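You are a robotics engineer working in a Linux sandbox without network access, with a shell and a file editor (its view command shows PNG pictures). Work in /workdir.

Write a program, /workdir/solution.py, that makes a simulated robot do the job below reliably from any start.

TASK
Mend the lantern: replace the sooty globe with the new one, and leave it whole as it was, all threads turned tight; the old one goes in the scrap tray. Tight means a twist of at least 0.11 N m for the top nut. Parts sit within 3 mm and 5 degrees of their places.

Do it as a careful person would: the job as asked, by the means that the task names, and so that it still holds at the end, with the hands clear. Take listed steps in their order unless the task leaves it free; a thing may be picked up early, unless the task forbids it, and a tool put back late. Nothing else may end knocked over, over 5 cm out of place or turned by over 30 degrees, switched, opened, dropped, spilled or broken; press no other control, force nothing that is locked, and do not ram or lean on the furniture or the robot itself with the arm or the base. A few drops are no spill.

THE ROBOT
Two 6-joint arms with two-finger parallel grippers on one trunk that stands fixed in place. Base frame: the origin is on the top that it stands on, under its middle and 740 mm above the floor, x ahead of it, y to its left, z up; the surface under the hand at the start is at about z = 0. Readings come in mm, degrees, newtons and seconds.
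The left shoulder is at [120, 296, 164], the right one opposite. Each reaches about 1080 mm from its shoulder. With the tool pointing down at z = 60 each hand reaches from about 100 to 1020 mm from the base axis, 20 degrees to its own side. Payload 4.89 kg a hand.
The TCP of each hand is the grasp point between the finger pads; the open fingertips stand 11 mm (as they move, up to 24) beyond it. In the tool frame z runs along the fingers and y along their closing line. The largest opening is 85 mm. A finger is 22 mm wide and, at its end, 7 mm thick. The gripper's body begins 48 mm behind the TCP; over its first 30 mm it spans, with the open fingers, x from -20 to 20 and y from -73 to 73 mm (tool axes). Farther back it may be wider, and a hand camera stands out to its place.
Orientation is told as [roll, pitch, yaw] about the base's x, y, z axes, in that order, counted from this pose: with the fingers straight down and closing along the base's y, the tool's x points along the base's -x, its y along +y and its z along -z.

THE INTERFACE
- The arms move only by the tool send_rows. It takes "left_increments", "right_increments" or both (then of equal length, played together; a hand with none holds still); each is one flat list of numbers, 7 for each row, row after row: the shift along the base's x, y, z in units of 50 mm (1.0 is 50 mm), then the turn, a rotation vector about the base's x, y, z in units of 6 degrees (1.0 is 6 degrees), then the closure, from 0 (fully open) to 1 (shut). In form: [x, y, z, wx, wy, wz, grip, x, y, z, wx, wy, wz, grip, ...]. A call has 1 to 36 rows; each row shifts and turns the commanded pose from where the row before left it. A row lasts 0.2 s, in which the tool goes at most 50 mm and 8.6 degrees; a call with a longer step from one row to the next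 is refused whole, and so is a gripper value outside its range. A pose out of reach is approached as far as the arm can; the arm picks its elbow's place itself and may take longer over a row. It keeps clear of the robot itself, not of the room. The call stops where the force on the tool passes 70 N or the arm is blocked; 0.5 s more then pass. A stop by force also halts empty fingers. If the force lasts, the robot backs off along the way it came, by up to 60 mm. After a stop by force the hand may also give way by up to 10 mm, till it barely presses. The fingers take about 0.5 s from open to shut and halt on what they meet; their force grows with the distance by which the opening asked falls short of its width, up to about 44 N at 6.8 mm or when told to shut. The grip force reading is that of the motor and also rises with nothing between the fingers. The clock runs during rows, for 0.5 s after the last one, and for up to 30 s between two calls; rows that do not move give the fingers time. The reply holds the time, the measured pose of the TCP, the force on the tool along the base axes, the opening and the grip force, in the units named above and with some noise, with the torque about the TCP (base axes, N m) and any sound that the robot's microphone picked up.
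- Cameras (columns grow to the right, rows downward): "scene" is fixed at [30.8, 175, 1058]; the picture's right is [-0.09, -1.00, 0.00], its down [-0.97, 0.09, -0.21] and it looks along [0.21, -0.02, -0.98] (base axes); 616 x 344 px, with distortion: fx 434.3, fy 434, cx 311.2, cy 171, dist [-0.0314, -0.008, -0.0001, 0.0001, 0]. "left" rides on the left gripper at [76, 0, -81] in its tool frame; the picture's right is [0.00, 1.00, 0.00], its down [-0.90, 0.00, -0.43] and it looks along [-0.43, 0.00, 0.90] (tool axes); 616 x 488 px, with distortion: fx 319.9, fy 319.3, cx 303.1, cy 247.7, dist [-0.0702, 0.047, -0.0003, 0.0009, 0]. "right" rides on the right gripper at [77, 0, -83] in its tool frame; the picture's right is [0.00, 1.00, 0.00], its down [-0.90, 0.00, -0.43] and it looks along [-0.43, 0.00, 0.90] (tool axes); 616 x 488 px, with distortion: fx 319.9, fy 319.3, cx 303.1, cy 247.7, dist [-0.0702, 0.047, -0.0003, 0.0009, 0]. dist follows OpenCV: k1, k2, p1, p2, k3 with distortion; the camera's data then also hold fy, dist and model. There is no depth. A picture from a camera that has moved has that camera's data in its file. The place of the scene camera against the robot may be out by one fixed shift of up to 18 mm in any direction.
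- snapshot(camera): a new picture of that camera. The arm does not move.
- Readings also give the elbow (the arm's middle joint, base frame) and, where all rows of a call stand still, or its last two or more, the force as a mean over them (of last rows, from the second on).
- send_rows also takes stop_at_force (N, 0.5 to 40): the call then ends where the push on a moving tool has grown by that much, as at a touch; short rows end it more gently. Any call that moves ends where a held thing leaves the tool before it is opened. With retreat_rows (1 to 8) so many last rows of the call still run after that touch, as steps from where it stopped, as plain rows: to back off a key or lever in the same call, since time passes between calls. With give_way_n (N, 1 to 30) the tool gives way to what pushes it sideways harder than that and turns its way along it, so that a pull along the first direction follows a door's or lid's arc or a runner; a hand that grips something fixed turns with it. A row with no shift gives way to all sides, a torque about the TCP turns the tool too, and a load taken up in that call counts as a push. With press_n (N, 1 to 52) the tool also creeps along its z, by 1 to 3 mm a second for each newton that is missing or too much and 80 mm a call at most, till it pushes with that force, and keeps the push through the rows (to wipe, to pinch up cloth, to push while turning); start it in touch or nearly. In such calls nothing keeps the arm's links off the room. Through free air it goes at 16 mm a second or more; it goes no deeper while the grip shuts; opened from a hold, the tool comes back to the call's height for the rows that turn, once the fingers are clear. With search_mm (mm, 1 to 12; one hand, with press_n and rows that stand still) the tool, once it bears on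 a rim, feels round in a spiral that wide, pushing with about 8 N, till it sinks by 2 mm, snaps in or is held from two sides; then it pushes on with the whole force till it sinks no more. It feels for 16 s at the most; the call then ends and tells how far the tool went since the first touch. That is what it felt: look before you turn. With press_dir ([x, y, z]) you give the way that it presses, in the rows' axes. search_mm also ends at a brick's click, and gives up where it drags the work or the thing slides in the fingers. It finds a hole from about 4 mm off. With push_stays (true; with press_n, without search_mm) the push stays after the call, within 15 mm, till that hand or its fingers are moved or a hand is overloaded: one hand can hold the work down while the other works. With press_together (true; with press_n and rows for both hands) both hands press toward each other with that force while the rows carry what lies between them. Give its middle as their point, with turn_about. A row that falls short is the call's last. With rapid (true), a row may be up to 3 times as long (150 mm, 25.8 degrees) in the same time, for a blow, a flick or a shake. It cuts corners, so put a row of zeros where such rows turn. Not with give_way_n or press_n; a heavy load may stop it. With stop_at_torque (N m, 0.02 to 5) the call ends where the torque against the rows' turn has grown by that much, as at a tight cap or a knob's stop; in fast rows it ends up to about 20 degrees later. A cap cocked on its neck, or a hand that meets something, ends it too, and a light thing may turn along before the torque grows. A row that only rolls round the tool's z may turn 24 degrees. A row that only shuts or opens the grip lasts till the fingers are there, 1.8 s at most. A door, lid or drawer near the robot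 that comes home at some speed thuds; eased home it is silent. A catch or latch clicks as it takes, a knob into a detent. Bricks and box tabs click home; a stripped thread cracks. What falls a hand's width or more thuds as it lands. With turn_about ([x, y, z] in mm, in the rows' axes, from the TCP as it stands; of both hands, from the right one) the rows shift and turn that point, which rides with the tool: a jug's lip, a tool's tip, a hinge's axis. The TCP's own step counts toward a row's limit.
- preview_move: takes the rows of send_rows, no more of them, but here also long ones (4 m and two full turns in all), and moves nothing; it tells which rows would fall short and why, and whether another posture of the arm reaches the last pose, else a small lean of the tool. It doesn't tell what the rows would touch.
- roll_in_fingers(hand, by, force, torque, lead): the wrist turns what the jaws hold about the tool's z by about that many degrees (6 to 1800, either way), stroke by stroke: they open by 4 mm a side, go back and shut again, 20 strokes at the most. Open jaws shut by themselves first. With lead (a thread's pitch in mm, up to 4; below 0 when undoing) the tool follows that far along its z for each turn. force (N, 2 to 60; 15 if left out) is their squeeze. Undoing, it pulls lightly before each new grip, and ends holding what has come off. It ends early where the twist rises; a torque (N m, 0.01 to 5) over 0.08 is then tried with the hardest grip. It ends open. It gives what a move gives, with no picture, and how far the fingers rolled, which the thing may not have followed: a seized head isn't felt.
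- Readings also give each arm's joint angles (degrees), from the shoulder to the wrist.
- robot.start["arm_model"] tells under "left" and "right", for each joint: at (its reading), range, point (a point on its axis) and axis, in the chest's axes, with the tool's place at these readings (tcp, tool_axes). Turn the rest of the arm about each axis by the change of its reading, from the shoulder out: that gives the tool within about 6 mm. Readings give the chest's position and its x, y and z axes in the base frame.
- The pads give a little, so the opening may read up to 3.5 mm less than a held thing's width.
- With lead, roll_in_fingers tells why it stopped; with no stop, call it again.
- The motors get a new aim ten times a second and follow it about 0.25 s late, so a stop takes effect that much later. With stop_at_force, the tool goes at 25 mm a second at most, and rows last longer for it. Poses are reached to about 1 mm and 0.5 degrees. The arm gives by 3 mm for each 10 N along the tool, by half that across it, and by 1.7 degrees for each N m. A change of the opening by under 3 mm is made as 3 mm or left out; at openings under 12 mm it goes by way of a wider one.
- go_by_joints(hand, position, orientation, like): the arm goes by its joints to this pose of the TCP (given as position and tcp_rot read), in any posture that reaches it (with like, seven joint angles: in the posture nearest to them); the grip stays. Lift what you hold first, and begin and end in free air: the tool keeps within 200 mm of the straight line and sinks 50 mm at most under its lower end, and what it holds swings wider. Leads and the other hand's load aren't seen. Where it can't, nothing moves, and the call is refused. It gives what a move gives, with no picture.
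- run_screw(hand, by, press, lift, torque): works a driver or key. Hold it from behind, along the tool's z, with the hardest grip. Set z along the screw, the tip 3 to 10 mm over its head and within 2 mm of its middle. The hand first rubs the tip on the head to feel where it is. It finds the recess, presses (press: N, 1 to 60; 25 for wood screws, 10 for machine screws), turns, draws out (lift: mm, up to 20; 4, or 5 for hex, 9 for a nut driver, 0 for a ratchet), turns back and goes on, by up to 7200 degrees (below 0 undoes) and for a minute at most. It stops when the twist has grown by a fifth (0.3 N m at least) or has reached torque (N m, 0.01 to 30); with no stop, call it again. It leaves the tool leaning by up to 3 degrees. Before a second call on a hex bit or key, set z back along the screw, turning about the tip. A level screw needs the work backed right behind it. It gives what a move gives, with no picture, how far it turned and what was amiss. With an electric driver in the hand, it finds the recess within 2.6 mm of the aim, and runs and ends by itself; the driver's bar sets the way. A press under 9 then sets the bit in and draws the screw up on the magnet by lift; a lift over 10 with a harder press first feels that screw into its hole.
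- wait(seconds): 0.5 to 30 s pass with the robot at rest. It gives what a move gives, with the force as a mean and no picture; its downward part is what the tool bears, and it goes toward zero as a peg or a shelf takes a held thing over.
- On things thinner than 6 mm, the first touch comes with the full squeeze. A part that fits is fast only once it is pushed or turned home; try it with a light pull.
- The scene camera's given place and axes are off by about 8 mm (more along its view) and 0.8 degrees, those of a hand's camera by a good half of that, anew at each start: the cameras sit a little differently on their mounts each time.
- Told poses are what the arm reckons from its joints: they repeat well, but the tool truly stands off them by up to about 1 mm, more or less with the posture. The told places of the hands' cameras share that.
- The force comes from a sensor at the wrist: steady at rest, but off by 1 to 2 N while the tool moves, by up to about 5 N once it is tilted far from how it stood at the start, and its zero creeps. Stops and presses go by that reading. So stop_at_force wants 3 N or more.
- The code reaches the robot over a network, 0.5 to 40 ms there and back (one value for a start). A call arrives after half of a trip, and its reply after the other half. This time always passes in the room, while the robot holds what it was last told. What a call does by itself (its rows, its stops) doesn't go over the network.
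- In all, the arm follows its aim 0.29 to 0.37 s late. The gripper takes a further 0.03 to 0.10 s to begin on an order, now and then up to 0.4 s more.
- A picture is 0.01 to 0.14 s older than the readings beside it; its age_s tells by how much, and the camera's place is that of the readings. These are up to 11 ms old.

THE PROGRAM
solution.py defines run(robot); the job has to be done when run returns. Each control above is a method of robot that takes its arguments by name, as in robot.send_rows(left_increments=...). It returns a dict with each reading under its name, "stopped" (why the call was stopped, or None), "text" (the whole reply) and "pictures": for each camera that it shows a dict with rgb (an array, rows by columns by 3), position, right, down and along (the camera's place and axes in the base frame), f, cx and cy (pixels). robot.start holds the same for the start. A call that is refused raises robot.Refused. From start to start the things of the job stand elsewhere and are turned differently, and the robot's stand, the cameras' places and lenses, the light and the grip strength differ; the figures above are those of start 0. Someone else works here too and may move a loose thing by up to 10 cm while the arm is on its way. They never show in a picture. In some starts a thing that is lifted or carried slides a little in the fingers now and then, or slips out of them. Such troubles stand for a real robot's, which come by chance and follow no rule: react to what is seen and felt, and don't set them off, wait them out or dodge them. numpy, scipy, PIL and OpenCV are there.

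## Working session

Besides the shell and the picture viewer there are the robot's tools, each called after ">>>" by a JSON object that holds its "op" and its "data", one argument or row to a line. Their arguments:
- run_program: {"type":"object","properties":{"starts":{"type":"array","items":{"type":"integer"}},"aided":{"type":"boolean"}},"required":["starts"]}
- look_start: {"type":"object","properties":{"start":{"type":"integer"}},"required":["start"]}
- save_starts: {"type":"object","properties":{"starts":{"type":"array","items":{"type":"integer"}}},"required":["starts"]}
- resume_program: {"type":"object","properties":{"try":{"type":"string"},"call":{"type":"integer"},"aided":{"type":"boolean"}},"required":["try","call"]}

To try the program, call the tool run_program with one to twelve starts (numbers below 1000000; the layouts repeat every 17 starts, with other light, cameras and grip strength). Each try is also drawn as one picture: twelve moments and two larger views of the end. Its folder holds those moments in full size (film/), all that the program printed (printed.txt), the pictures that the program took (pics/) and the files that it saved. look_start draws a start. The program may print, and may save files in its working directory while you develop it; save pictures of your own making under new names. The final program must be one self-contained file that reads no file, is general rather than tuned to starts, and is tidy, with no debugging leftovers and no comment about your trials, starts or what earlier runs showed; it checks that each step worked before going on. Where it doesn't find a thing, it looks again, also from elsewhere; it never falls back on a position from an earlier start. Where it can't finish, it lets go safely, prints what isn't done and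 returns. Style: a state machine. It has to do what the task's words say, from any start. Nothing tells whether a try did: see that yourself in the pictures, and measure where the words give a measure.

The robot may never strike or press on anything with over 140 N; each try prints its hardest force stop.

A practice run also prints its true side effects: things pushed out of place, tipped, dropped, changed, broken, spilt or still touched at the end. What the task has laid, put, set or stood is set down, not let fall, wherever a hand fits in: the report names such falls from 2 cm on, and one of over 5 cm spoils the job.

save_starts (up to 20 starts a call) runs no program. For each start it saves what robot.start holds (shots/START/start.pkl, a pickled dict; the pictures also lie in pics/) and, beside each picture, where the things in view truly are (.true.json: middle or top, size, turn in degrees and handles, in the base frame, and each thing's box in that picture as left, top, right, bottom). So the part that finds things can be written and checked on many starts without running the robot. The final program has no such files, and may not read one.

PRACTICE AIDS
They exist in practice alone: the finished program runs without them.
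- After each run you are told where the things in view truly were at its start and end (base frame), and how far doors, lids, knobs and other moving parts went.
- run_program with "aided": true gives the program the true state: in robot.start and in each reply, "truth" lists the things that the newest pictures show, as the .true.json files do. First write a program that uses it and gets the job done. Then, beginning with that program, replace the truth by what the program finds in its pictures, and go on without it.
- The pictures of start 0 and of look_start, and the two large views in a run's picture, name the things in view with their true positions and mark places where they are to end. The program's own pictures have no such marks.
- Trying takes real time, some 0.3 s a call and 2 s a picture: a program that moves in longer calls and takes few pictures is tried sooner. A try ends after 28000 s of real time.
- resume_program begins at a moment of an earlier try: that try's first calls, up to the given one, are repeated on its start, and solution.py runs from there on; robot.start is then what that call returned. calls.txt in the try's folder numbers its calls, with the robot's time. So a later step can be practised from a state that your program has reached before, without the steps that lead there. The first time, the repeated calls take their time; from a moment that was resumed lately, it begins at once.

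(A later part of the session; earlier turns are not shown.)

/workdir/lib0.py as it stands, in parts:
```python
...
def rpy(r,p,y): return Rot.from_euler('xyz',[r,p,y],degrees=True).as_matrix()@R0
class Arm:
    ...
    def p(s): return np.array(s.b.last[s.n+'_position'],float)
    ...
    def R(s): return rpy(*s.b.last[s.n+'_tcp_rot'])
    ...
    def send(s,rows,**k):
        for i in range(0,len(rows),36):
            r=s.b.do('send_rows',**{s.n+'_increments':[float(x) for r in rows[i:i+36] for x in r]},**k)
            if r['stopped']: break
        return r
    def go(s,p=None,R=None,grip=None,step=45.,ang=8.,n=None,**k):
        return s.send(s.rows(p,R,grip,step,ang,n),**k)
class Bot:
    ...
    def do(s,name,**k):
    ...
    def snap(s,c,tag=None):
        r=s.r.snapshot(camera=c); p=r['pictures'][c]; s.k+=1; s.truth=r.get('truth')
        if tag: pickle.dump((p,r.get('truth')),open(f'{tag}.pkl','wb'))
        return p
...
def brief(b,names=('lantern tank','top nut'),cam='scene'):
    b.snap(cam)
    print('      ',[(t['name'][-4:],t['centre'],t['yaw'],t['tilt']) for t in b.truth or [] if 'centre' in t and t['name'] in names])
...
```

```bash
cd /workdir && tail -1 runs/007_start0/calls.txt; cat > body.py <<'E'
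ALL=('lantern tank','top nut','lantern hood','sooty globe','new globe')
def run(robot):
    b=Bot(robot); L,R=b.L,b.Rr; R.grip=0.25; b.verbose=False
    c=np.array([200,116,0.]); D=rpy(0,0,0)
    def rep(tag): print(tag,R.p,b.last['right_tcp_rot'],'F',b.last['right_force'],b.last['right_finger_gap'],b.last['right_finger_force'],'stop' if b.last['stopped'] else '')
    R.go(c+[0,0,280],D); rep('a')
    for i in range(3): R.send([[0,0,0,0,0,0,.25]]); rep('zero')
    for i in range(3): R.send([[0.3/50,0,0,0,0,0,.25]]); rep('+.3')
    for i in range(3): R.send([[-0.3/50,0,0,0,0,0,.25]]); rep('-.3')
    for i in range(3): R.go(c+[0,0,280],D); rep('again')
    ph=np.array([258,-178,0.])
    R.go(ph+[0,0,280],D,grip=.25); R.go(ph+[0,0,41],D,step=30); R.go(grip=0.57); rep('hood'); R.go(ph+[0,0,270],D,step=20); R.go(c+[0,0,270],D,step=20)
    brief(b,ALL,'right')
    for dx in (0,1.5,3,4.5,-1.5,-3,-4.5):
        R.go(c+[dx,0,231],D); R.go(c+[dx,0,231],D); rep('  from')
        R.go(c+[dx,0,210],D,step=1.5,stop_at_force=4); rep(dx); brief(b,('lantern tank','lantern hood'),'right')
        R.go([R.p[0],R.p[1],231],D,step=5)
    R.go(c+[0,0,231],D); R.go(c+[0,0,180],D,step=2,stop_at_force=4); rep('home'); R.go(grip=.25); R.go(c+[0,0,260],D,step=20)
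    brief(b,ALL,'right')
    pn=np.array([420,-149,0.])
    R.go(pn+[0,0,260],D,grip=.45); R.go(pn+[0,0,26],D,step=30); R.go(grip=0.76); rep('nut'); R.go(pn+[0,0,260],D); R.go(c+[0,0,260],D); R.go(c+[0,0,225],D)
    brief(b,ALL,'right')
E
cat lib0.py body.py > solution.py
```

```text
170 455.5 s send_rows
```

>>> {"op": "resume_program", "data": {
  "try": "007_start0",
  "call": 170,
  "aided": true
}}

```text
start 0: the program ran to its end; ended at 532 s after 66 calls; force stops 0; side effects: lantern nut is still touched; picture: runs/008_start0/film.png
truly, at the start (base frame, mm): lantern tank middle [203.0, 116.0, 97.0], turned -94.0 degrees; new globe middle [294.0, -84.0, 35.0], turned -116.0 degrees; lantern hood middle [203.0, 116.0, 165.0], turned -94.0 degrees; top nut middle [203.0, 116.0, 194.0], turned -94.0 degrees; scrap tray top [280.0, 450.0, 4.0], turned -90.0 degrees; lantern leaflet middle [562.0, 295.0, 133.0], turned -74.0 degrees; scrap tray middle [280.0, 450.0, 13.0], turned -90.0 degrees
truly, at the end (base frame, mm): lantern tank middle [200.0, 116.0, 97.0], turned -48.0 degrees; new globe middle [294.0, -84.0, 35.0], turned -116.0 degrees; lantern hood middle [200.0, 117.0, 165.0], turned -50.0 degrees; top nut middle [200.0, 115.0, 209.0], turned -118.0 degrees; sooty globe middle [199.0, 116.0, 119.0], turned -48.0 degrees; scrap tray top [280.0, 450.0, 4.0], turned -90.0 degrees; lantern leaflet middle [562.0, 295.0, 133.0], turned -74.0 degrees; scrap tray middle [280.0, 450.0, 13.0], turned -90.0 degrees
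[200.0, 116.0, 97.0], -48.0, 0), ('lobe', [294.0, -84.0, 35.0], -116.0, 0), ('hood', [199.0, 117.0, 247.0], -55.0, 1), (' nut', [420.0, -149.0, 10.0], -118.0, 0), ('lobe', [200.0, 116.0, 119.0], -48.0, 0)]
  from [200.2 115.7 230.4] [-0.2, 0.0, -0.3] F [0.0, 0.4, -0.1] 41.9 25.7 
0 [200.2 116.1 215. ] [-0.2, -0.1, -0.2] F [2.5, 0.3, -0.7] 41.9 25.1 stop
       [('tank', [200.0, 116.0, 97.0], -48.0, 0), ('hood', [199.0, 116.0, 193.0], -55.0, 1)]
  from [201.7 116.  231.3] [-0.2, -0.1, 0.3] F [-0.1, 0.5, -0.3] 41.9 25.5 
1.5 [201.6 116.3 209.8] [-0.2, 0.0, -0.2] F [-0.2, 0.3, -0.2] 41.9 25.7 
       [('tank', [200.0, 116.0, 97.0], -48.0, 0), ('hood', [200.0, 116.0, 188.0], -55.0, 1)]
  from [202.6 116.5 231.1] [-0.2, 0.0, -0.2] F [-0.3, 0.4, -0.5] 41.9 25.7 
3 [202.2 116.5 224.5] [-0.2, 0.0, -0.2] F [-0.7, 0.3, -0.9] 41.9 25.9 stop
       [('tank', [200.0, 116.0, 97.0], -48.0, 0), ('hood', [201.0, 116.0, 203.0], -55.0, 0)]
  from [204.3 116.3 230.8] [0.2, 0.4, 0.3] F [0.1, 0.5, -0.7] 41.9 25.1 
4.5 [204.1 116.1 226.2] [0.1, 0.4, 0.3] F [-0.8, 0.2, 0.8] 41.9 25.2 stop
       [('tank', [200.0, 116.0, 97.0], -48.0, 0), ('hood', [202.0, 116.0, 204.0], -54.0, 1)]
  from [198.4 116.5 231.2] [0.0, -0.1, 0.3] F [0.3, 0.7, -0.7] 41.9 25.7 
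-1.5 [198.5 116.7 226.7] [0.0, -0.1, 0.3] F [-0.1, 0.5, 1.0] 41.9 25.6 stop
       [('tank', [200.0, 116.0, 97.0], -48.0, 0), ('hood', [197.0, 117.0, 205.0], -54.0, 0)]
  from [196.8 115.8 231.1] [-0.3, 0.3, 0.1] F [0.0, 0.5, -0.7] 41.9 25.4 
-3 [197.  116.5 226.6] [-0.3, 0.2, 0.1] F [-0.1, 0.6, 0.7] 41.9 26.0 stop
       [('tank', [200.0, 116.0, 97.0], -48.0, 0), ('hood', [195.0, 116.0, 205.0], -54.0, 1)]
  from [195.6 115.2 231.4] [-0.3, 0.2, -0.4] F [0.1, 0.4, -0.8] 41.9 25.2 
-4.5 [195.9 116.2 226.7] [-0.2, 0.2, -0.4] F [-0.2, 0.5, 0.9] 41.9 24.9 stop
       [('tank', [200.0, 116.0, 97.0], -48.0, 0), ('hood', [194.0, 116.0, 205.0], -55.0, 0)]
home [200.7 116.1 224.3] [-0.2, 0.1, 0.2] F [1.2, 0.7, -0.9] 41.9 25.7 stop
       [('tank', [200.0, 116.0, 97.0], -48.0, 0), ('lobe', [294.0, -84.0, 35.0], -116.0, 0), ('hood', [200.0, 117.0, 165.0], -50.0, 0), (' nut', [420.0, -149.0, 10.0], -118.0, 0), ('lobe', [199.0, 116.0, 119.0], -48.0, 0)]
nut [ 420.7 -149.5   26.3] [0.1, -0.1, -0.1] F [0.3, 0.4, 0.4] 25.3 25.1 
       [('tank', [200.0, 116.0, 97.0], -48.0, 0), ('lobe', [294.0, -84.0, 35.0], -116.0, 0), ('hood', [200.0, 117.0, 165.0], -50.0, 0), (' nut', [200.0, 115.0, 209.0], -118.0, 0), ('lobe', [199.0, 116.0, 119.0], -48.0, 0)]
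```

```bash
cd /workdir; head -24 runs/008_start0/printed.txt; tail -1 runs/008_start0/calls.txt
```

```text
a [199.7 115.9 280.3] [-0.1, -0.1, -0.1] F [-0.2, 0.2, 0.0] 64.0 0.0 
zero [199.8 116.  280.1] [-0.1, 0.0, -0.1] F [-0.4, 0.2, 0.0] 64.0 0.2 
zero [199.7 116.  280.2] [-0.1, 0.0, -0.1] F [-0.3, 0.2, -0.3] 64.0 0.0 
zero [199.7 116.  280.1] [-0.1, 0.0, -0.1] F [-0.2, 0.3, 0.0] 64.0 0.0 
+.3 [200.8 115.7 280. ] [-0.1, 0.0, -0.1] F [-0.6, 0.3, -0.2] 64.0 0.0 
+.3 [200.7 115.7 280. ] [-0.1, 0.0, -0.1] F [-0.2, 0.3, 0.0] 64.0 0.0 
+.3 [200.7 115.7 280. ] [-0.1, 0.0, -0.1] F [-0.6, 0.4, 0.2] 64.0 0.1 
-.3 [200.7 115.7 280. ] [-0.1, 0.0, -0.1] F [-0.3, 0.0, 0.0] 64.0 0.0 
-.3 [200.7 115.7 280. ] [-0.1, 0.0, -0.1] F [-0.4, 0.4, 0.0] 64.0 0.0 
-.3 [200.7 115.7 280. ] [-0.1, 0.0, -0.1] F [-0.3, 0.0, 0.1] 64.0 0.1 
again [199.7 115.9 280.2] [0.4, -0.1, 0.4] F [-0.1, 0.4, 0.2] 64.0 0.1 
again [199.7 116.  280. ] [-0.3, -0.1, -0.2] F [0.0, 0.6, 0.0] 64.0 0.0 
again [200.7 115.7 280.1] [0.2, 0.4, 0.2] F [0.0, 0.1, 0.3] 64.0 0.0 
hood [ 258.7 -178.8   41.7] [-0.4, -0.1, -0.3] F [-0.2, 0.4, 0.5] 41.9 25.6 
       [('tank', [200.0, 116.0, 97.0], -48.0, 0), ('lobe', [294.0, -84.0, 35.0], -116.0, 0), ('hood', [199.0, 117.0, 247.0], -55.0, 1), (' nut', [420.0, -149.0, 10.0], -118.0, 0), ('lobe', [200.0, 116.0, 119.0], -48.0, 0)]
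  from [200.2 115.7 230.4] [-0.2, 0.0, -0.3] F [0.0, 0.4, -0.1] 41.9 25.7 
0 [200.2 116.1 215. ] [-0.2, -0.1, -0.2] F [2.5, 0.3, -0.7] 41.9 25.1 stop
       [('tank', [200.0, 116.0, 97.0], -48.0, 0), ('hood', [199.0, 116.0, 193.0], -55.0, 1)]
  from [201.7 116.  231.3] [-0.2, -0.1, 0.3] F [-0.1, 0.5, -0.3] 41.9 25.5 
1.5 [201.6 116.3 209.8] [-0.2, 0.0, -0.2] F [-0.2, 0.3, -0.2] 41.9 25.7 
       [('tank', [200.0, 116.0, 97.0], -48.0, 0), ('hood', [200.0, 116.0, 188.0], -55.0, 1)]
  from [202.6 116.5 231.1] [-0.2, 0.0, -0.2] F [-0.3, 0.4, -0.5] 41.9 25.7 
3 [202.2 116.5 224.5] [-0.2, 0.0, -0.2] F [-0.7, 0.3, -0.9] 41.9 25.9 stop
       [('tank', [200.0, 116.0, 97.0], -48.0, 0), ('hood', [201.0, 116.0, 203.0], -55.0, 0)]
236 532.0 s snapshot
```

```bash
cd /workdir && cat > body.py <<'E'
ALL=('lantern tank','top nut','lantern hood','sooty globe','new globe')
def run(robot):
    b=Bot(robot); L,R=b.L,b.Rr; R.grip=0.76; b.verbose=False
    c=np.array([200,116,0.]); D=rpy(0,0,0)
    def rep(tag): print(tag,b.last['time'],R.p,b.last['right_tcp_rot'],'F',b.last['right_force'],'T',b.last['right_ft_torque'][2],b.last['right_finger_gap'],b.last['right_finger_force'],(b.last['stopped'] or '')[:70], [l for l in b.last['text'].split('\n') if not l.startswith(('left','right','chest','time','stopped'))] or '')
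    R.go(c+[0,0,225],rpy(0,0,90)); 
    R.go(c+[0,0,210],rpy(0,0,90),step=1,stop_at_force=3); rep('touch'); brief(b,cam='right')
    R.send([[0,0,0,0,0,-15/6,.76]]*12,press_n=4,stop_at_torque=0.1); rep('start'); brief(b,cam='right')
    z=R.p[2]
    for i in range(14):
        R.send([[0,0,0,0,0,0,.58]]); R.send([[0,0,0,0,0,22.5/6,.58]]*8)
        R.go(c+[0,0,z],rpy(0,0,90))
        R.send([[0,0,0,0,0,0,.76]])
        R.send([[0,0,-0.5/12/50,0,0,-15/6,.76]]*12,stop_at_torque=0.08); rep(i); z-=0.5
        if i<2 or b.last['stopped']: brief(b,cam='right')
        if b.last['stopped']: break
E
cat lib0.py body.py > solution.py
```

```text
(no output)
```

>>> {"op": "resume_program", "data": {
  "try": "008_start0",
  "call": 236,
  "aided": true
}}

```text
start 0: the program ran to its end; ended at 659 s after 68 calls; force stops 1, the hardest at 124 N; side effects: lantern nut is still touched; picture: runs/009_start0/film.png
truly, at the start (base frame, mm): lantern tank middle [203.0, 116.0, 97.0], turned -94.0 degrees; new globe middle [294.0, -84.0, 35.0], turned -116.0 degrees; lantern hood middle [203.0, 116.0, 165.0], turned -94.0 degrees; top nut middle [203.0, 116.0, 194.0], turned -94.0 degrees; scrap tray top [280.0, 450.0, 4.0], turned -90.0 degrees; lantern leaflet middle [562.0, 295.0, 133.0], turned -74.0 degrees; scrap tray middle [280.0, 450.0, 13.0], turned -90.0 degrees
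truly, at the end (base frame, mm): lantern tank middle [199.0, 116.0, 97.0], turned -58.0 degrees; new globe middle [294.0, -84.0, 35.0], turned -116.0 degrees; lantern hood middle [198.0, 116.0, 165.0], turned -58.0 degrees; top nut middle [199.0, 116.0, 194.0], turned -120.0 degrees; scrap tray top [280.0, 450.0, 4.0], turned -90.0 degrees; lantern leaflet middle [562.0, 295.0, 133.0], turned -74.0 degrees; scrap tray middle [280.0, 450.0, 13.0], turned -90.0 degrees
touch 543.4 [200.1 116.3 217. ] [0.1, -0.1, 90.1] F [-0.1, 1.2, 0.6] T 0.0 25.3 21.3 stopped in row 12 (right hand): the force on the tool changed by as mu ['stops so far: 1, the hardest at 124 N']
       [('tank', [199.0, 117.0, 97.0], -47.0, 0), (' nut', [200.0, 115.0, 204.0], -27.0, 1)]
start 546.5 [199.4 116.1 213.2] [0.3, -0.1, -90.0] F [-1.5, -2.5, 3.0] T 0.02 25.3 21.5  ['stops so far: 1, the hardest at 124 N']
       [('tank', [199.0, 117.0, 97.0], -47.0, 0), (' nut', [199.0, 117.0, 200.0], 154.0, 0)]
0 556.3 [199.9 116.5 211.7] [0.0, 0.0, -89.8] F [0.0, 1.9, 0.3] T 0.01 25.0 21.0  ['stops so far: 1, the hardest at 124 N']
       [('tank', [200.0, 116.0, 97.0], -48.0, 0), (' nut', [200.0, 116.0, 200.0], -25.0, 0)]
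1 566.1 [200.1 116.9 213. ] [0.0, 0.0, -89.9] F [0.5, 3.1, 0.0] T 0.02 25.0 21.2  ['stops so far: 1, the hardest at 124 N']
       [('tank', [200.0, 116.0, 98.0], -48.0, 0), (' nut', [200.0, 116.0, 199.0], 156.0, 0)]
2 574.4 [200.4 117.2 212.6] [0.1, -0.1, -90.2] F [0.0, 2.7, 0.1] T 0.02 25.0 20.9  ['stops so far: 1, the hardest at 124 N']
3 583.3 [200.7 117.1 212. ] [0.1, 0.1, -90.0] F [0.0, 3.1, 0.6] T 0.04 25.0 21.2  ['stops so far: 1, the hardest at 124 N']
4 592.4 [200.5 116.7 211.5] [0.1, -0.1, -90.4] F [1.5, 2.2, 0.1] T 0.03 25.0 19.8  ['stops so far: 1, the hardest at 124 N']
5 602.1 [201.  115.8 211. ] [-0.1, 0.0, -89.8] F [0.8, 2.6, 0.2] T 0.02 25.0 19.7  ['stops so far: 1, the hardest at 124 N']
6 611.9 [200.4 116.3 211. ] [0.1, 0.0, -90.3] F [2.3, 2.9, 2.3] T 0.02 24.3 20.8  ['stops so far: 1, the hardest at 124 N']
7 621.8 [200.7 116.9 209.9] [0.2, -0.1, -90.1] F [2.2, 2.1, 0.3] T 0.03 24.3 20.6  ['stops so far: 1, the hardest at 124 N']
8 632.1 [200.5 116.1 209.3] [0.3, 0.1, -90.2] F [2.9, 2.0, 0.3] T 0.01 24.3 20.6  ['stops so far: 1, the hardest at 124 N']
9 641.5 [200.6 116.2 208.8] [0.2, 0.0, -90.1] F [2.9, -0.2, 0.6] T 0.0 24.3 20.0  ['stops so far: 1, the hardest at 124 N']
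10 650.5 [200.7 116.  208.5] [0.2, -0.4, -89.8] F [2.4, -0.1, 0.4] T 0.02 24.3 21.1  ['stops so far: 1, the hardest at 124 N']
11 658.6 [199.2 115.7 207.6] [-0.1, 0.2, -15.0] F [1.1, 0.5, 0.5] T -0.11 24.3 21.5 stopped in row 9 (right hand): the torque grew by the amount asked; th ['stops so far: 1, the hardest at 124 N']
       [('tank', [199.0, 116.0, 97.0], -58.0, 0), (' nut', [199.0, 116.0, 194.0], -120.0, 0)]
```

```bash
cd /workdir; tail -1 runs/009_start0/calls.txt
```

```text
304 658.6 s snapshot
```

```bash
cd /workdir && sed -n 234,241p runs/009_start0/calls.txt; cat > body.py <<'E'
def run(robot):
    b=Bot(robot); L,R=b.L,b.Rr; R.grip=0.76
    c=np.array([200,116,0.]); D=rpy(0,0,0)
    print({k:v for k,v in robot.start.items() if k not in('pictures','truth','arm_model','text')})
    rows=R.rows(c+[0,0,225],rpy(0,0,90)); print(len(rows),rows[0])
    R.send(rows); brief(b,cam='right')
    R.go(c+[0,0,210],rpy(0,0,90),step=1,stop_at_force=3); print(b.last['text'][-700:])
E
cat lib0.py body.py > solution.py
```

```text
234 536.6 s send_rows
235 537.5 s send_rows
236 537.5 s snapshot
237 540.6 s send_rows
238 543.4 s send_rows
239 543.4 s snapshot
240 546.5 s send_rows
241 546.5 s snapshot
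```

>>> {"op": "resume_program", "data": {
  "try": "008_start0",
  "call": 236,
  "aided": true
}}

```text
start 0: the program ran to its end; ended at 543 s after 3 calls; force stops 0; side effects: lantern nut is still touched; picture: runs/010_start0/film.png
truly, at the start (base frame, mm): lantern tank middle [203.0, 116.0, 97.0], turned -94.0 degrees; new globe middle [294.0, -84.0, 35.0], turned -116.0 degrees; lantern hood middle [203.0, 116.0, 165.0], turned -94.0 degrees; top nut middle [203.0, 116.0, 194.0], turned -94.0 degrees; scrap tray top [280.0, 450.0, 4.0], turned -90.0 degrees; lantern leaflet middle [562.0, 295.0, 133.0], turned -74.0 degrees; scrap tray middle [280.0, 450.0, 13.0], turned -90.0 degrees
truly, at the end (base frame, mm): lantern tank middle [199.0, 117.0, 97.0], turned -47.0 degrees; lantern hood middle [199.0, 117.0, 165.0], turned -46.0 degrees; top nut middle [200.0, 116.0, 203.0], turned -27.0 degrees; scrap tray top [280.0, 450.0, 4.0], turned -90.0 degrees; lantern leaflet middle [562.0, 295.0, 133.0], turned -74.0 degrees; scrap tray middle [280.0, 450.0, 13.0], turned -90.0 degrees
{'stopped': None, 'time': 537.5, 'left_position': [441.1, 454.9, 376.2], 'left_tcp_rot': [-0.1, -0.2, 0.1], 'left_force': [0.2, 0.2, -0.1], 'left_ft_torque': [0.01, 0.02, -0.01], 'left_finger_gap': 85.1, 'left_finger_force': 0.0, 'left_joint angles': [-25.8, -17.9, 0.0, 100.6, 82.8, 89.8, -25.7], 'left_elbow': [-55.0, 357.1, 567.9], 'right_position': [201.6, 116.6, 218.9], 'right_tcp_rot': [-0.1, -0.1, -0.5], 'right_force': [-0.2, 0.4, 0.0], 'right_ft_torque': [-0.09, -0.02, 0.01], 'right_finger_gap': 25.3, 'right_finger_force': 20.8, 'right_joint angles': [61.3, 9.0, 0.0, 99.3, 108.2, 90.1, 61.8], 'right_elbow': [85.9, -358.0, 583.9],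 'chest position': [0.1, -0.0, 164.2], 'chest axes': [[1.0, 0.0, 0.0], [0.0, 1.0, 0.0], [0.0, 0.0, 1.0]], 'stops so far': '1, the hardest at 124 N', 'taken': ''}
12 [np.float64(-0.002666666666666657), np.float64(-0.0009999999999999905), np.float64(0.010166666666666657), np.float64(9.530653629680823e-06), np.float64(0.002184251054135509), np.float64(1.2569449601078666), 0.76]
1 send_rows {} t 540.6 r [200.5, 116.5, 225.5] [0.1, 0.0, 90.2] F [-0.3, 0.3, -0.5] T [-0.06, -0.04, 0.0] gap 25.3 22.0 ['stops so far: 1, the hardest at 124 N']
       [('tank', [199.0, 117.0, 97.0], -47.0, 0), (' nut', [200.0, 115.0, 212.0], -27.0, 1)]
3 send_rows {'stop_at_force': 3} t 543.5 r [200.2, 116.9, 216.6] [0.1, 0.0, 90.1] F [-0.8, 1.2, 0.6] T [-0.03, -0.03, 0.02] gap 25.3 20.9 ['stops so far: 1, the hardest at 124 N', "stopped in row 12 (right hand): the force on the tool changed by as much as was asked; the commanded pose now lies on the row's line, as far along as the tool got"]
2.8, 89.9, -25.7]
left_elbow: [-55.0, 357.1, 567.9]
right_position: [200.2, 116.9, 216.6]
right_tcp_rot: [0.1, 0.0, 90.1]
right_force: [-0.8, 1.2, 0.6]
right_ft_torque: [-0.03, -0.03, 0.02]
right_finger_gap: 25.3
right_finger_force: 20.9
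right_joint angles: [61.4, 9.1, 0.0, 99.5, 108.6, 89.9, -28.7]
right_elbow: [86.0, -358.2, 584.1]
right joints allow a turn about the tool's z of: [200.0, -140.0]
chest position: [0.1, -0.0, 164.2]
chest axes: [[1.0, 0.0, 0.0], [0.0, 1.0, 0.0], [0.0, 0.0, 1.0]]
stops so far: 1, the hardest at 124 N
stopped in row 12 (right hand): the force on the tool changed by as much as was asked; the commanded pose now lies on the row's line, as far along as the tool got
```

```bash
cd /workdir; head -c 2000 runs/010_start0/printed.txt
```

```text
{'stopped': None, 'time': 537.5, 'left_position': [441.1, 454.9, 376.2], 'left_tcp_rot': [-0.1, -0.2, 0.1], 'left_force': [0.2, 0.2, -0.1], 'left_ft_torque': [0.01, 0.02, -0.01], 'left_finger_gap': 85.1, 'left_finger_force': 0.0, 'left_joint angles': [-25.8, -17.9, 0.0, 100.6, 82.8, 89.8, -25.7], 'left_elbow': [-55.0, 357.1, 567.9], 'right_position': [201.6, 116.6, 218.9], 'right_tcp_rot': [-0.1, -0.1, -0.5], 'right_force': [-0.2, 0.4, 0.0], 'right_ft_torque': [-0.09, -0.02, 0.01], 'right_finger_gap': 25.3, 'right_finger_force': 20.8, 'right_joint angles': [61.3, 9.0, 0.0, 99.3, 108.2, 90.1, 61.8], 'right_elbow': [85.9, -358.0, 583.9], 'chest position': [0.1, -0.0, 164.2], 'chest axes': [[1.0, 0.0, 0.0], [0.0, 1.0, 0.0], [0.0, 0.0, 1.0]], 'stops so far': '1, the hardest at 124 N', 'taken': ''}
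12 [np.float64(-0.002666666666666657), np.float64(-0.0009999999999999905), np.float64(0.010166666666666657), np.float64(9.530653629680823e-06), np.float64(0.002184251054135509), np.float64(1.2569449601078666), 0.76]
1 send_rows {} t 540.6 r [200.5, 116.5, 225.5] [0.1, 0.0, 90.2] F [-0.3, 0.3, -0.5] T [-0.06, -0.04, 0.0] gap 25.3 22.0 ['stops so far: 1, the hardest at 124 N']
       [('tank', [199.0, 117.0, 97.0], -47.0, 0), (' nut', [200.0, 115.0, 212.0], -27.0, 1)]
3 send_rows {'stop_at_force': 3} t 543.5 r [200.2, 116.9, 216.6] [0.1, 0.0, 90.1] F [-0.8, 1.2, 0.6] T [-0.03, -0.03, 0.02] gap 25.3 20.9 ['stops so far: 1, the hardest at 124 N', "stopped in row 12 (right hand): the force on the tool changed by as much as was asked; the commanded pose now lies on the row's line, as far along as the tool got"]
2.8, 89.9, -25.7]
left_elbow: [-55.0, 357.1, 567.9]
right_position: [200.2, 116.9, 216.6]
right_tcp_rot: [0.1, 0.0, 90.1]
right_force: [-0.8, 1.2, 0.6]
right_ft_torque: [-0.03, -0.03, 0.02]
right_finger_gap: 25.3
right_finger_force: 20.9
right_joint angles: [61.4, 9.1, 0.0, 99.5, 108.6, 89.9, -28.7]
right_elbow: [86.0, -358.2, 584.1]
right joints allow a turn about the tool's
```

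```bash
cd /workdir && cat > body.py <<'E'
def run(robot):
    b=Bot(robot); L,R=b.L,b.Rr; b.verbose=False
    c=np.array([203,116,0.]); D=rpy(0,0,0)
    def rep(tag): print(tag,R.p,b.last['right_tcp_rot'][2],'F',b.last['right_force'],'T',b.last['right_ft_torque'][2],b.last['right_finger_gap'],b.last['right_finger_force'],(b.last['stopped'] or '')[15:50], [l for l in b.last['text'].split('\n') if not l.startswith(('left','right','chest','time','stopped'))] or '')
    def tr():
        b.snap('right'); print('     ',[(t['name'][-4:],t['centre'],t['yaw']) for t in b.truth if t['name'] in('lantern tank','top nut')])
    R.go(c+[0,0,260],rpy(0,0,30),grip=0.5)
    R.go(c+[0,0,209],rpy(0,0,30),step=10)
    R.send([[0,0,0,0,0,0,.8]]); rep('grip')
    R.send([[0,0,0,0,0,0,.8]]*4,press_n=8); rep('press')
    for i in range(4):
        R.send([[0,0,0,0,0,2/6,.8]]*4); rep('undo')
    tr()
    for i in range(18):
        R.send([[0,0,0,0,0,-2/6,.8]]*4); rep('do')
        if i%3==2: tr()
    for i in range(6):
        R.send([[0,0,0,0,0,2/6,.8]]*4); rep('undo')
    tr()
E
cat lib0.py body.py > solution.py
```

```text
(no output)
```

>>> {"op": "run_program", "data": {
  "starts": [0],
  "aided": true
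}}

```text
start 0: the program ran to its end; ended at 49 s after 40 calls; force stops 0; side effects: lantern nut is still touched; picture: runs/011_start0/film.png
truly, at the start (base frame, mm): lantern tank middle [203.0, 116.0, 97.0], turned -94.0 degrees; new globe middle [294.0, -84.0, 35.0], turned -116.0 degrees; lantern hood middle [203.0, 116.0, 165.0], turned -94.0 degrees; top nut middle [203.0, 116.0, 194.0], turned -94.0 degrees; scrap tray top [280.0, 450.0, 4.0], turned -90.0 degrees; lantern leaflet middle [562.0, 295.0, 133.0], turned -74.0 degrees; scrap tray middle [280.0, 450.0, 13.0], turned -90.0 degrees
truly, at the end (base frame, mm): lantern tank middle [202.0, 116.0, 97.0], turned -106.0 degrees; new globe middle [294.0, -84.0, 35.0], turned -116.0 degrees; lantern hood middle [202.0, 116.0, 165.0], turned -106.0 degrees; top nut middle [202.0, 116.0, 194.0], turned -59.0 degrees; scrap tray top [280.0, 450.0, 4.0], turned -90.0 degrees; lantern leaflet middle [562.0, 295.0, 133.0], turned -74.0 degrees; scrap tray middle [280.0, 450.0, 13.0], turned -90.0 degrees
 [203.3 116.  207.6] 45.4 F [-0.5, -0.8, 4.6] T -0.21 24.3 40.4  
undo [203.3 116.  207.6] 53.5 F [-0.2, -0.5, 4.7] T -0.13 24.3 40.5  
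undo [203.3 116.  207.6] 62.0 F [-0.6, -0.5, 5.1] T -0.07 24.3 40.7  
      [('tank', [203.0, 116.0, 97.0], -94.0), (' nut', [203.0, 116.0, 194.0], -74.0)]
do [203.3 116.  207.6] 54.2 F [-0.3, -0.8, 4.8] T 0.06 24.3 40.6  
do [203.3 116.1 207.6] 46.3 F [-0.4, -0.5, 4.8] T 0.2 24.3 40.5  
do [203.  115.9 207.5] 38.6 F [-0.7, -1.3, 4.5] T 0.33 24.3 40.6  
      [('tank', [203.0, 116.0, 97.0], -94.0), (' nut', [203.0, 116.0, 194.0], -94.0)]
do [202.7 115.9 207.3] 30.6 F [0.2, 0.5, 3.3] T 0.35 25.3 42.6  
do [202.9 116.  207.3] 22.2 F [0.7, 0.7, 2.8] T 0.2 25.3 42.2  
do [202.9 116.1 207.3] 14.5 F [-0.1, 0.9, 3.3] T 0.21 25.0 40.6  
      [('tank', [203.0, 116.0, 97.0], -94.0), (' nut', [203.0, 116.0, 194.0], -94.0)]
do [203.1 115.2 207.3] 6.8 F [0.7, 0.7, 3.0] T 0.42 24.3 40.7  
do [203.1 115.2 207.3] -1.2 F [0.2, 0.4, 3.2] T 0.36 25.0 42.1  
do [203.1 115.3 207.2] -9.5 F [0.0, 0.5, 3.4] T 0.2 25.3 42.8  
      [('tank', [203.0, 115.0, 97.0], -96.0), (' nut', [203.0, 115.0, 194.0], -97.0)]
do [204.  115.1 207.3] -17.9 F [1.3, -0.2, 3.3] T 0.1 24.3 41.0  
do [202.5 115.5 207.4] -25.4 F [0.1, 0.7, 3.2] T 0.47 24.3 40.8  
do [202.6 115.4 207.4] -33.4 F [0.4, 0.5, 3.2] T 0.37 25.0 41.8  
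      [('tank', [202.0, 116.0, 97.0], -99.0), (' nut', [202.0, 116.0, 194.0], -99.0)]
do [202.8 115.2 207.3] -41.5 F [0.3, -0.5, 3.1] T 0.22 25.3 42.5  
do [202.6 115.3 207.3] -49.8 F [0.1, 0.2, 3.0] T 0.07 25.0 41.3  
do [202.6 115.1 207.4] -57.0 F [0.4, -0.6, 3.1] T 0.42 24.3 40.8  
      [('tank', [202.0, 116.0, 97.0], -99.0), (' nut', [202.0, 116.0, 194.0], -99.0)]
do [202.8 115.8 207.4] -65.5 F [-0.3, 0.1, 3.3] T 0.41 25.0 41.5  
do [202.7 116.2 207. ] -73.7 F [-0.2, -0.2, 3.1] T 0.32 25.3 42.8  
do [202.8 115.8 207. ] -81.7 F [0.0, 0.4, 3.6] T 0.14 25.0 42.8  
      [('tank', [202.0, 116.0, 97.0], -106.0), (' nut', [202.0, 116.0, 194.0], -106.0)]
undo [202.8 115.8 207. ] -74.4 F [0.0, 0.0, 3.4] T -0.15 25.0 42.0  
undo [202.9 115.9 207.1] -66.6 F [-0.1, 0.1, 3.6] T -0.11 25.0 42.5  
undo [203.  115.9 207.1] -58.4 F [0.0, 0.3, 3.2] T -0.07 25.0 42.3  
undo [203.  115.9 207.1] -50.5 F [0.0, 0.1, 3.8] T -0.03 25.0 42.2  
undo [203.1 116.  207.1] -42.4 F [-0.2, 0.4, 3.4] T -0.03 25.0 42.2  
undo [203.1 116.1 207.2] -34.5 F [0.1, 0.3, 3.4] T -0.03 25.0 42.1  
      [('tank', [202.0, 116.0, 97.0], -106.0), (' nut', [202.0, 116.0, 194.0], -59.0)]
```

```bash
cd /workdir; head -16 runs/011_start0/printed.txt
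```

```text
grip [202.9 115.8 208.8] 30.0 F [0.5, 0.4, 0.5] T 0.02 25.3 43.6  
press [202.9 115.8 208.8] 30.0 F [-0.3, -1.6, 7.3] T 0.01 25.3 43.3  
undo [203.1 115.9 208. ] 37.9 F [-0.2, -0.5, 4.3] T -0.04 25.0 41.2  
undo [203.3 116.  207.6] 45.4 F [-0.5, -0.8, 4.6] T -0.21 24.3 40.4  
undo [203.3 116.  207.6] 53.5 F [-0.2, -0.5, 4.7] T -0.13 24.3 40.5  
undo [203.3 116.  207.6] 62.0 F [-0.6, -0.5, 5.1] T -0.07 24.3 40.7  
      [('tank', [203.0, 116.0, 97.0], -94.0), (' nut', [203.0, 116.0, 194.0], -74.0)]
do [203.3 116.  207.6] 54.2 F [-0.3, -0.8, 4.8] T 0.06 24.3 40.6  
do [203.3 116.1 207.6] 46.3 F [-0.4, -0.5, 4.8] T 0.2 24.3 40.5  
do [203.  115.9 207.5] 38.6 F [-0.7, -1.3, 4.5] T 0.33 24.3 40.6  
      [('tank', [203.0, 116.0, 97.0], -94.0), (' nut', [203.0, 116.0, 194.0], -94.0)]
do [202.7 115.9 207.3] 30.6 F [0.2, 0.5, 3.3] T 0.35 25.3 42.6  
do [202.9 116.  207.3] 22.2 F [0.7, 0.7, 2.8] T 0.2 25.3 42.2  
do [202.9 116.1 207.3] 14.5 F [-0.1, 0.9, 3.3] T 0.21 25.0 40.6  
      [('tank', [203.0, 116.0, 97.0], -94.0), (' nut', [203.0, 116.0, 194.0], -94.0)]
do [203.1 115.2 207.3] 6.8 F [0.7, 0.7, 3.0] T 0.42 24.3 40.7  
```

```bash
cd /workdir && cat > body.py <<'E'
def run(robot):
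    import json
    b=Bot(robot); L,R=b.L,b.Rr; b.verbose=False
    known={}; pics=[]
    def note(tr):
        for t in tr or []:
            if 'centre' in t: known[t['name']]=t
    note(robot.start['truth'])
    def snap(c,tag):
        p=b.snap(c); note(b.truth); pics.append(dict(tag=tag,cam=c,pic=p,truth=b.truth,pos=b.last[c+'_position'],rot=b.last[c+'_tcp_rot'],gap=b.last[c+'_finger_gap']))
    def both(pl,Rl,pr,Rr):
        n=max(len(L.rows(pl,Rl)),len(R.rows(pr,Rr)))
        r=b.do('send_rows',left_increments=[float(x) for r in L.rows(pl,Rl,n=n) for x in r],right_increments=[float(x) for r in R.rows(pr,Rr,n=n) for x in r])
        ex=[l for l in r['text'].split('\n') if 'reach' in l or 'stop' in l]
        if ex: print(ex)
    P=rpy(0,20,0); D=rpy(0,0,0)
    both([400,380,400],P,[400,-60,400],P); snap('left','s1'); snap('right','s2')
    both([330,140,400],P,[330,-300,400],P); snap('left','s3'); snap('right','s4')
    both([430,430,400],D,[330,-450,400],D)
    c=np.array(known['lantern tank']['centre'][:2]+[0]); g=np.array(known['new globe']['centre'][:2]+[0]); t=np.array(known['scrap tray']['centre'][:2]+[0])
    first=[True]
    def ok(A,p,yaw):
        rows=[]
        top=np.array([p[0],p[1],380.]); 
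        r=robot.preview_move(**{A.n+'_increments':[float(x) for x in list((top-A.p)/50)+[0,0,(yaw-b.last[A.n+'_tcp_rot'][2])/6,0]+list((p-top)/50)+[0,0,0,0]]})
        bad='short' in r['text'] and 'no row' not in r['text']
        if first[0] or (bad and len(first)<3): print({k:v for k,v in r.items()}); first[0]=False; first.append(0)
        return r['text']
    tab={}
    for A in (L,R):
        for nm,p in (('lan',c+[0,0,158]),('glo',g+[0,0,72]),('tray',t+[0,0,76])):
            if nm=='tray' and A is R: continue
            tab[A.n,nm]={y:ok(A,p,y) for y in range(-150,151,50)}
    pickle.dump(tab,open('tab.pkl','wb'))
    def go(A,p,Q):
        r=A.go(p,Q); ex=[l for l in r['text'].split('\n') if 'reach' in l or 'stop' in l]
        if ex: print(A.n,p,ex)
    y0=float(np.degrees(np.arctan2(c[1]-420,c[0]-60)))+20
    go(L,c+[0,0,400],rpy(0,0,y0+70)); go(L,c+[0,0,310],rpy(0,0,y0+70)); snap('left','c1')
    go(L,c+[0,0,245],rpy(0,0,y0+70)); snap('left','c2')
    go(L,c+[0,0,245],rpy(0,0,y0+170)); snap('left','c3')
    go(L,c+[0,0,245],rpy(0,0,y0-30)); snap('left','c4')
    go(L,c+[0,0,400],rpy(0,0,0)); go(L,[430,430,400],D)
    y0=float(np.degrees(np.arctan2(g[1]+420,g[0]-60)))-20
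    go(R,g+[0,0,400],rpy(0,0,y0)); go(R,g+[0,0,250],rpy(0,0,y0)); snap('right','g1')
    go(R,g+[0,0,125],rpy(0,0,y0)); snap('right','g2')
    pickle.dump(pics,open('data.pkl','wb'))
E
cat lib0.py body.py > solution.py
```

```text
(no output)
```

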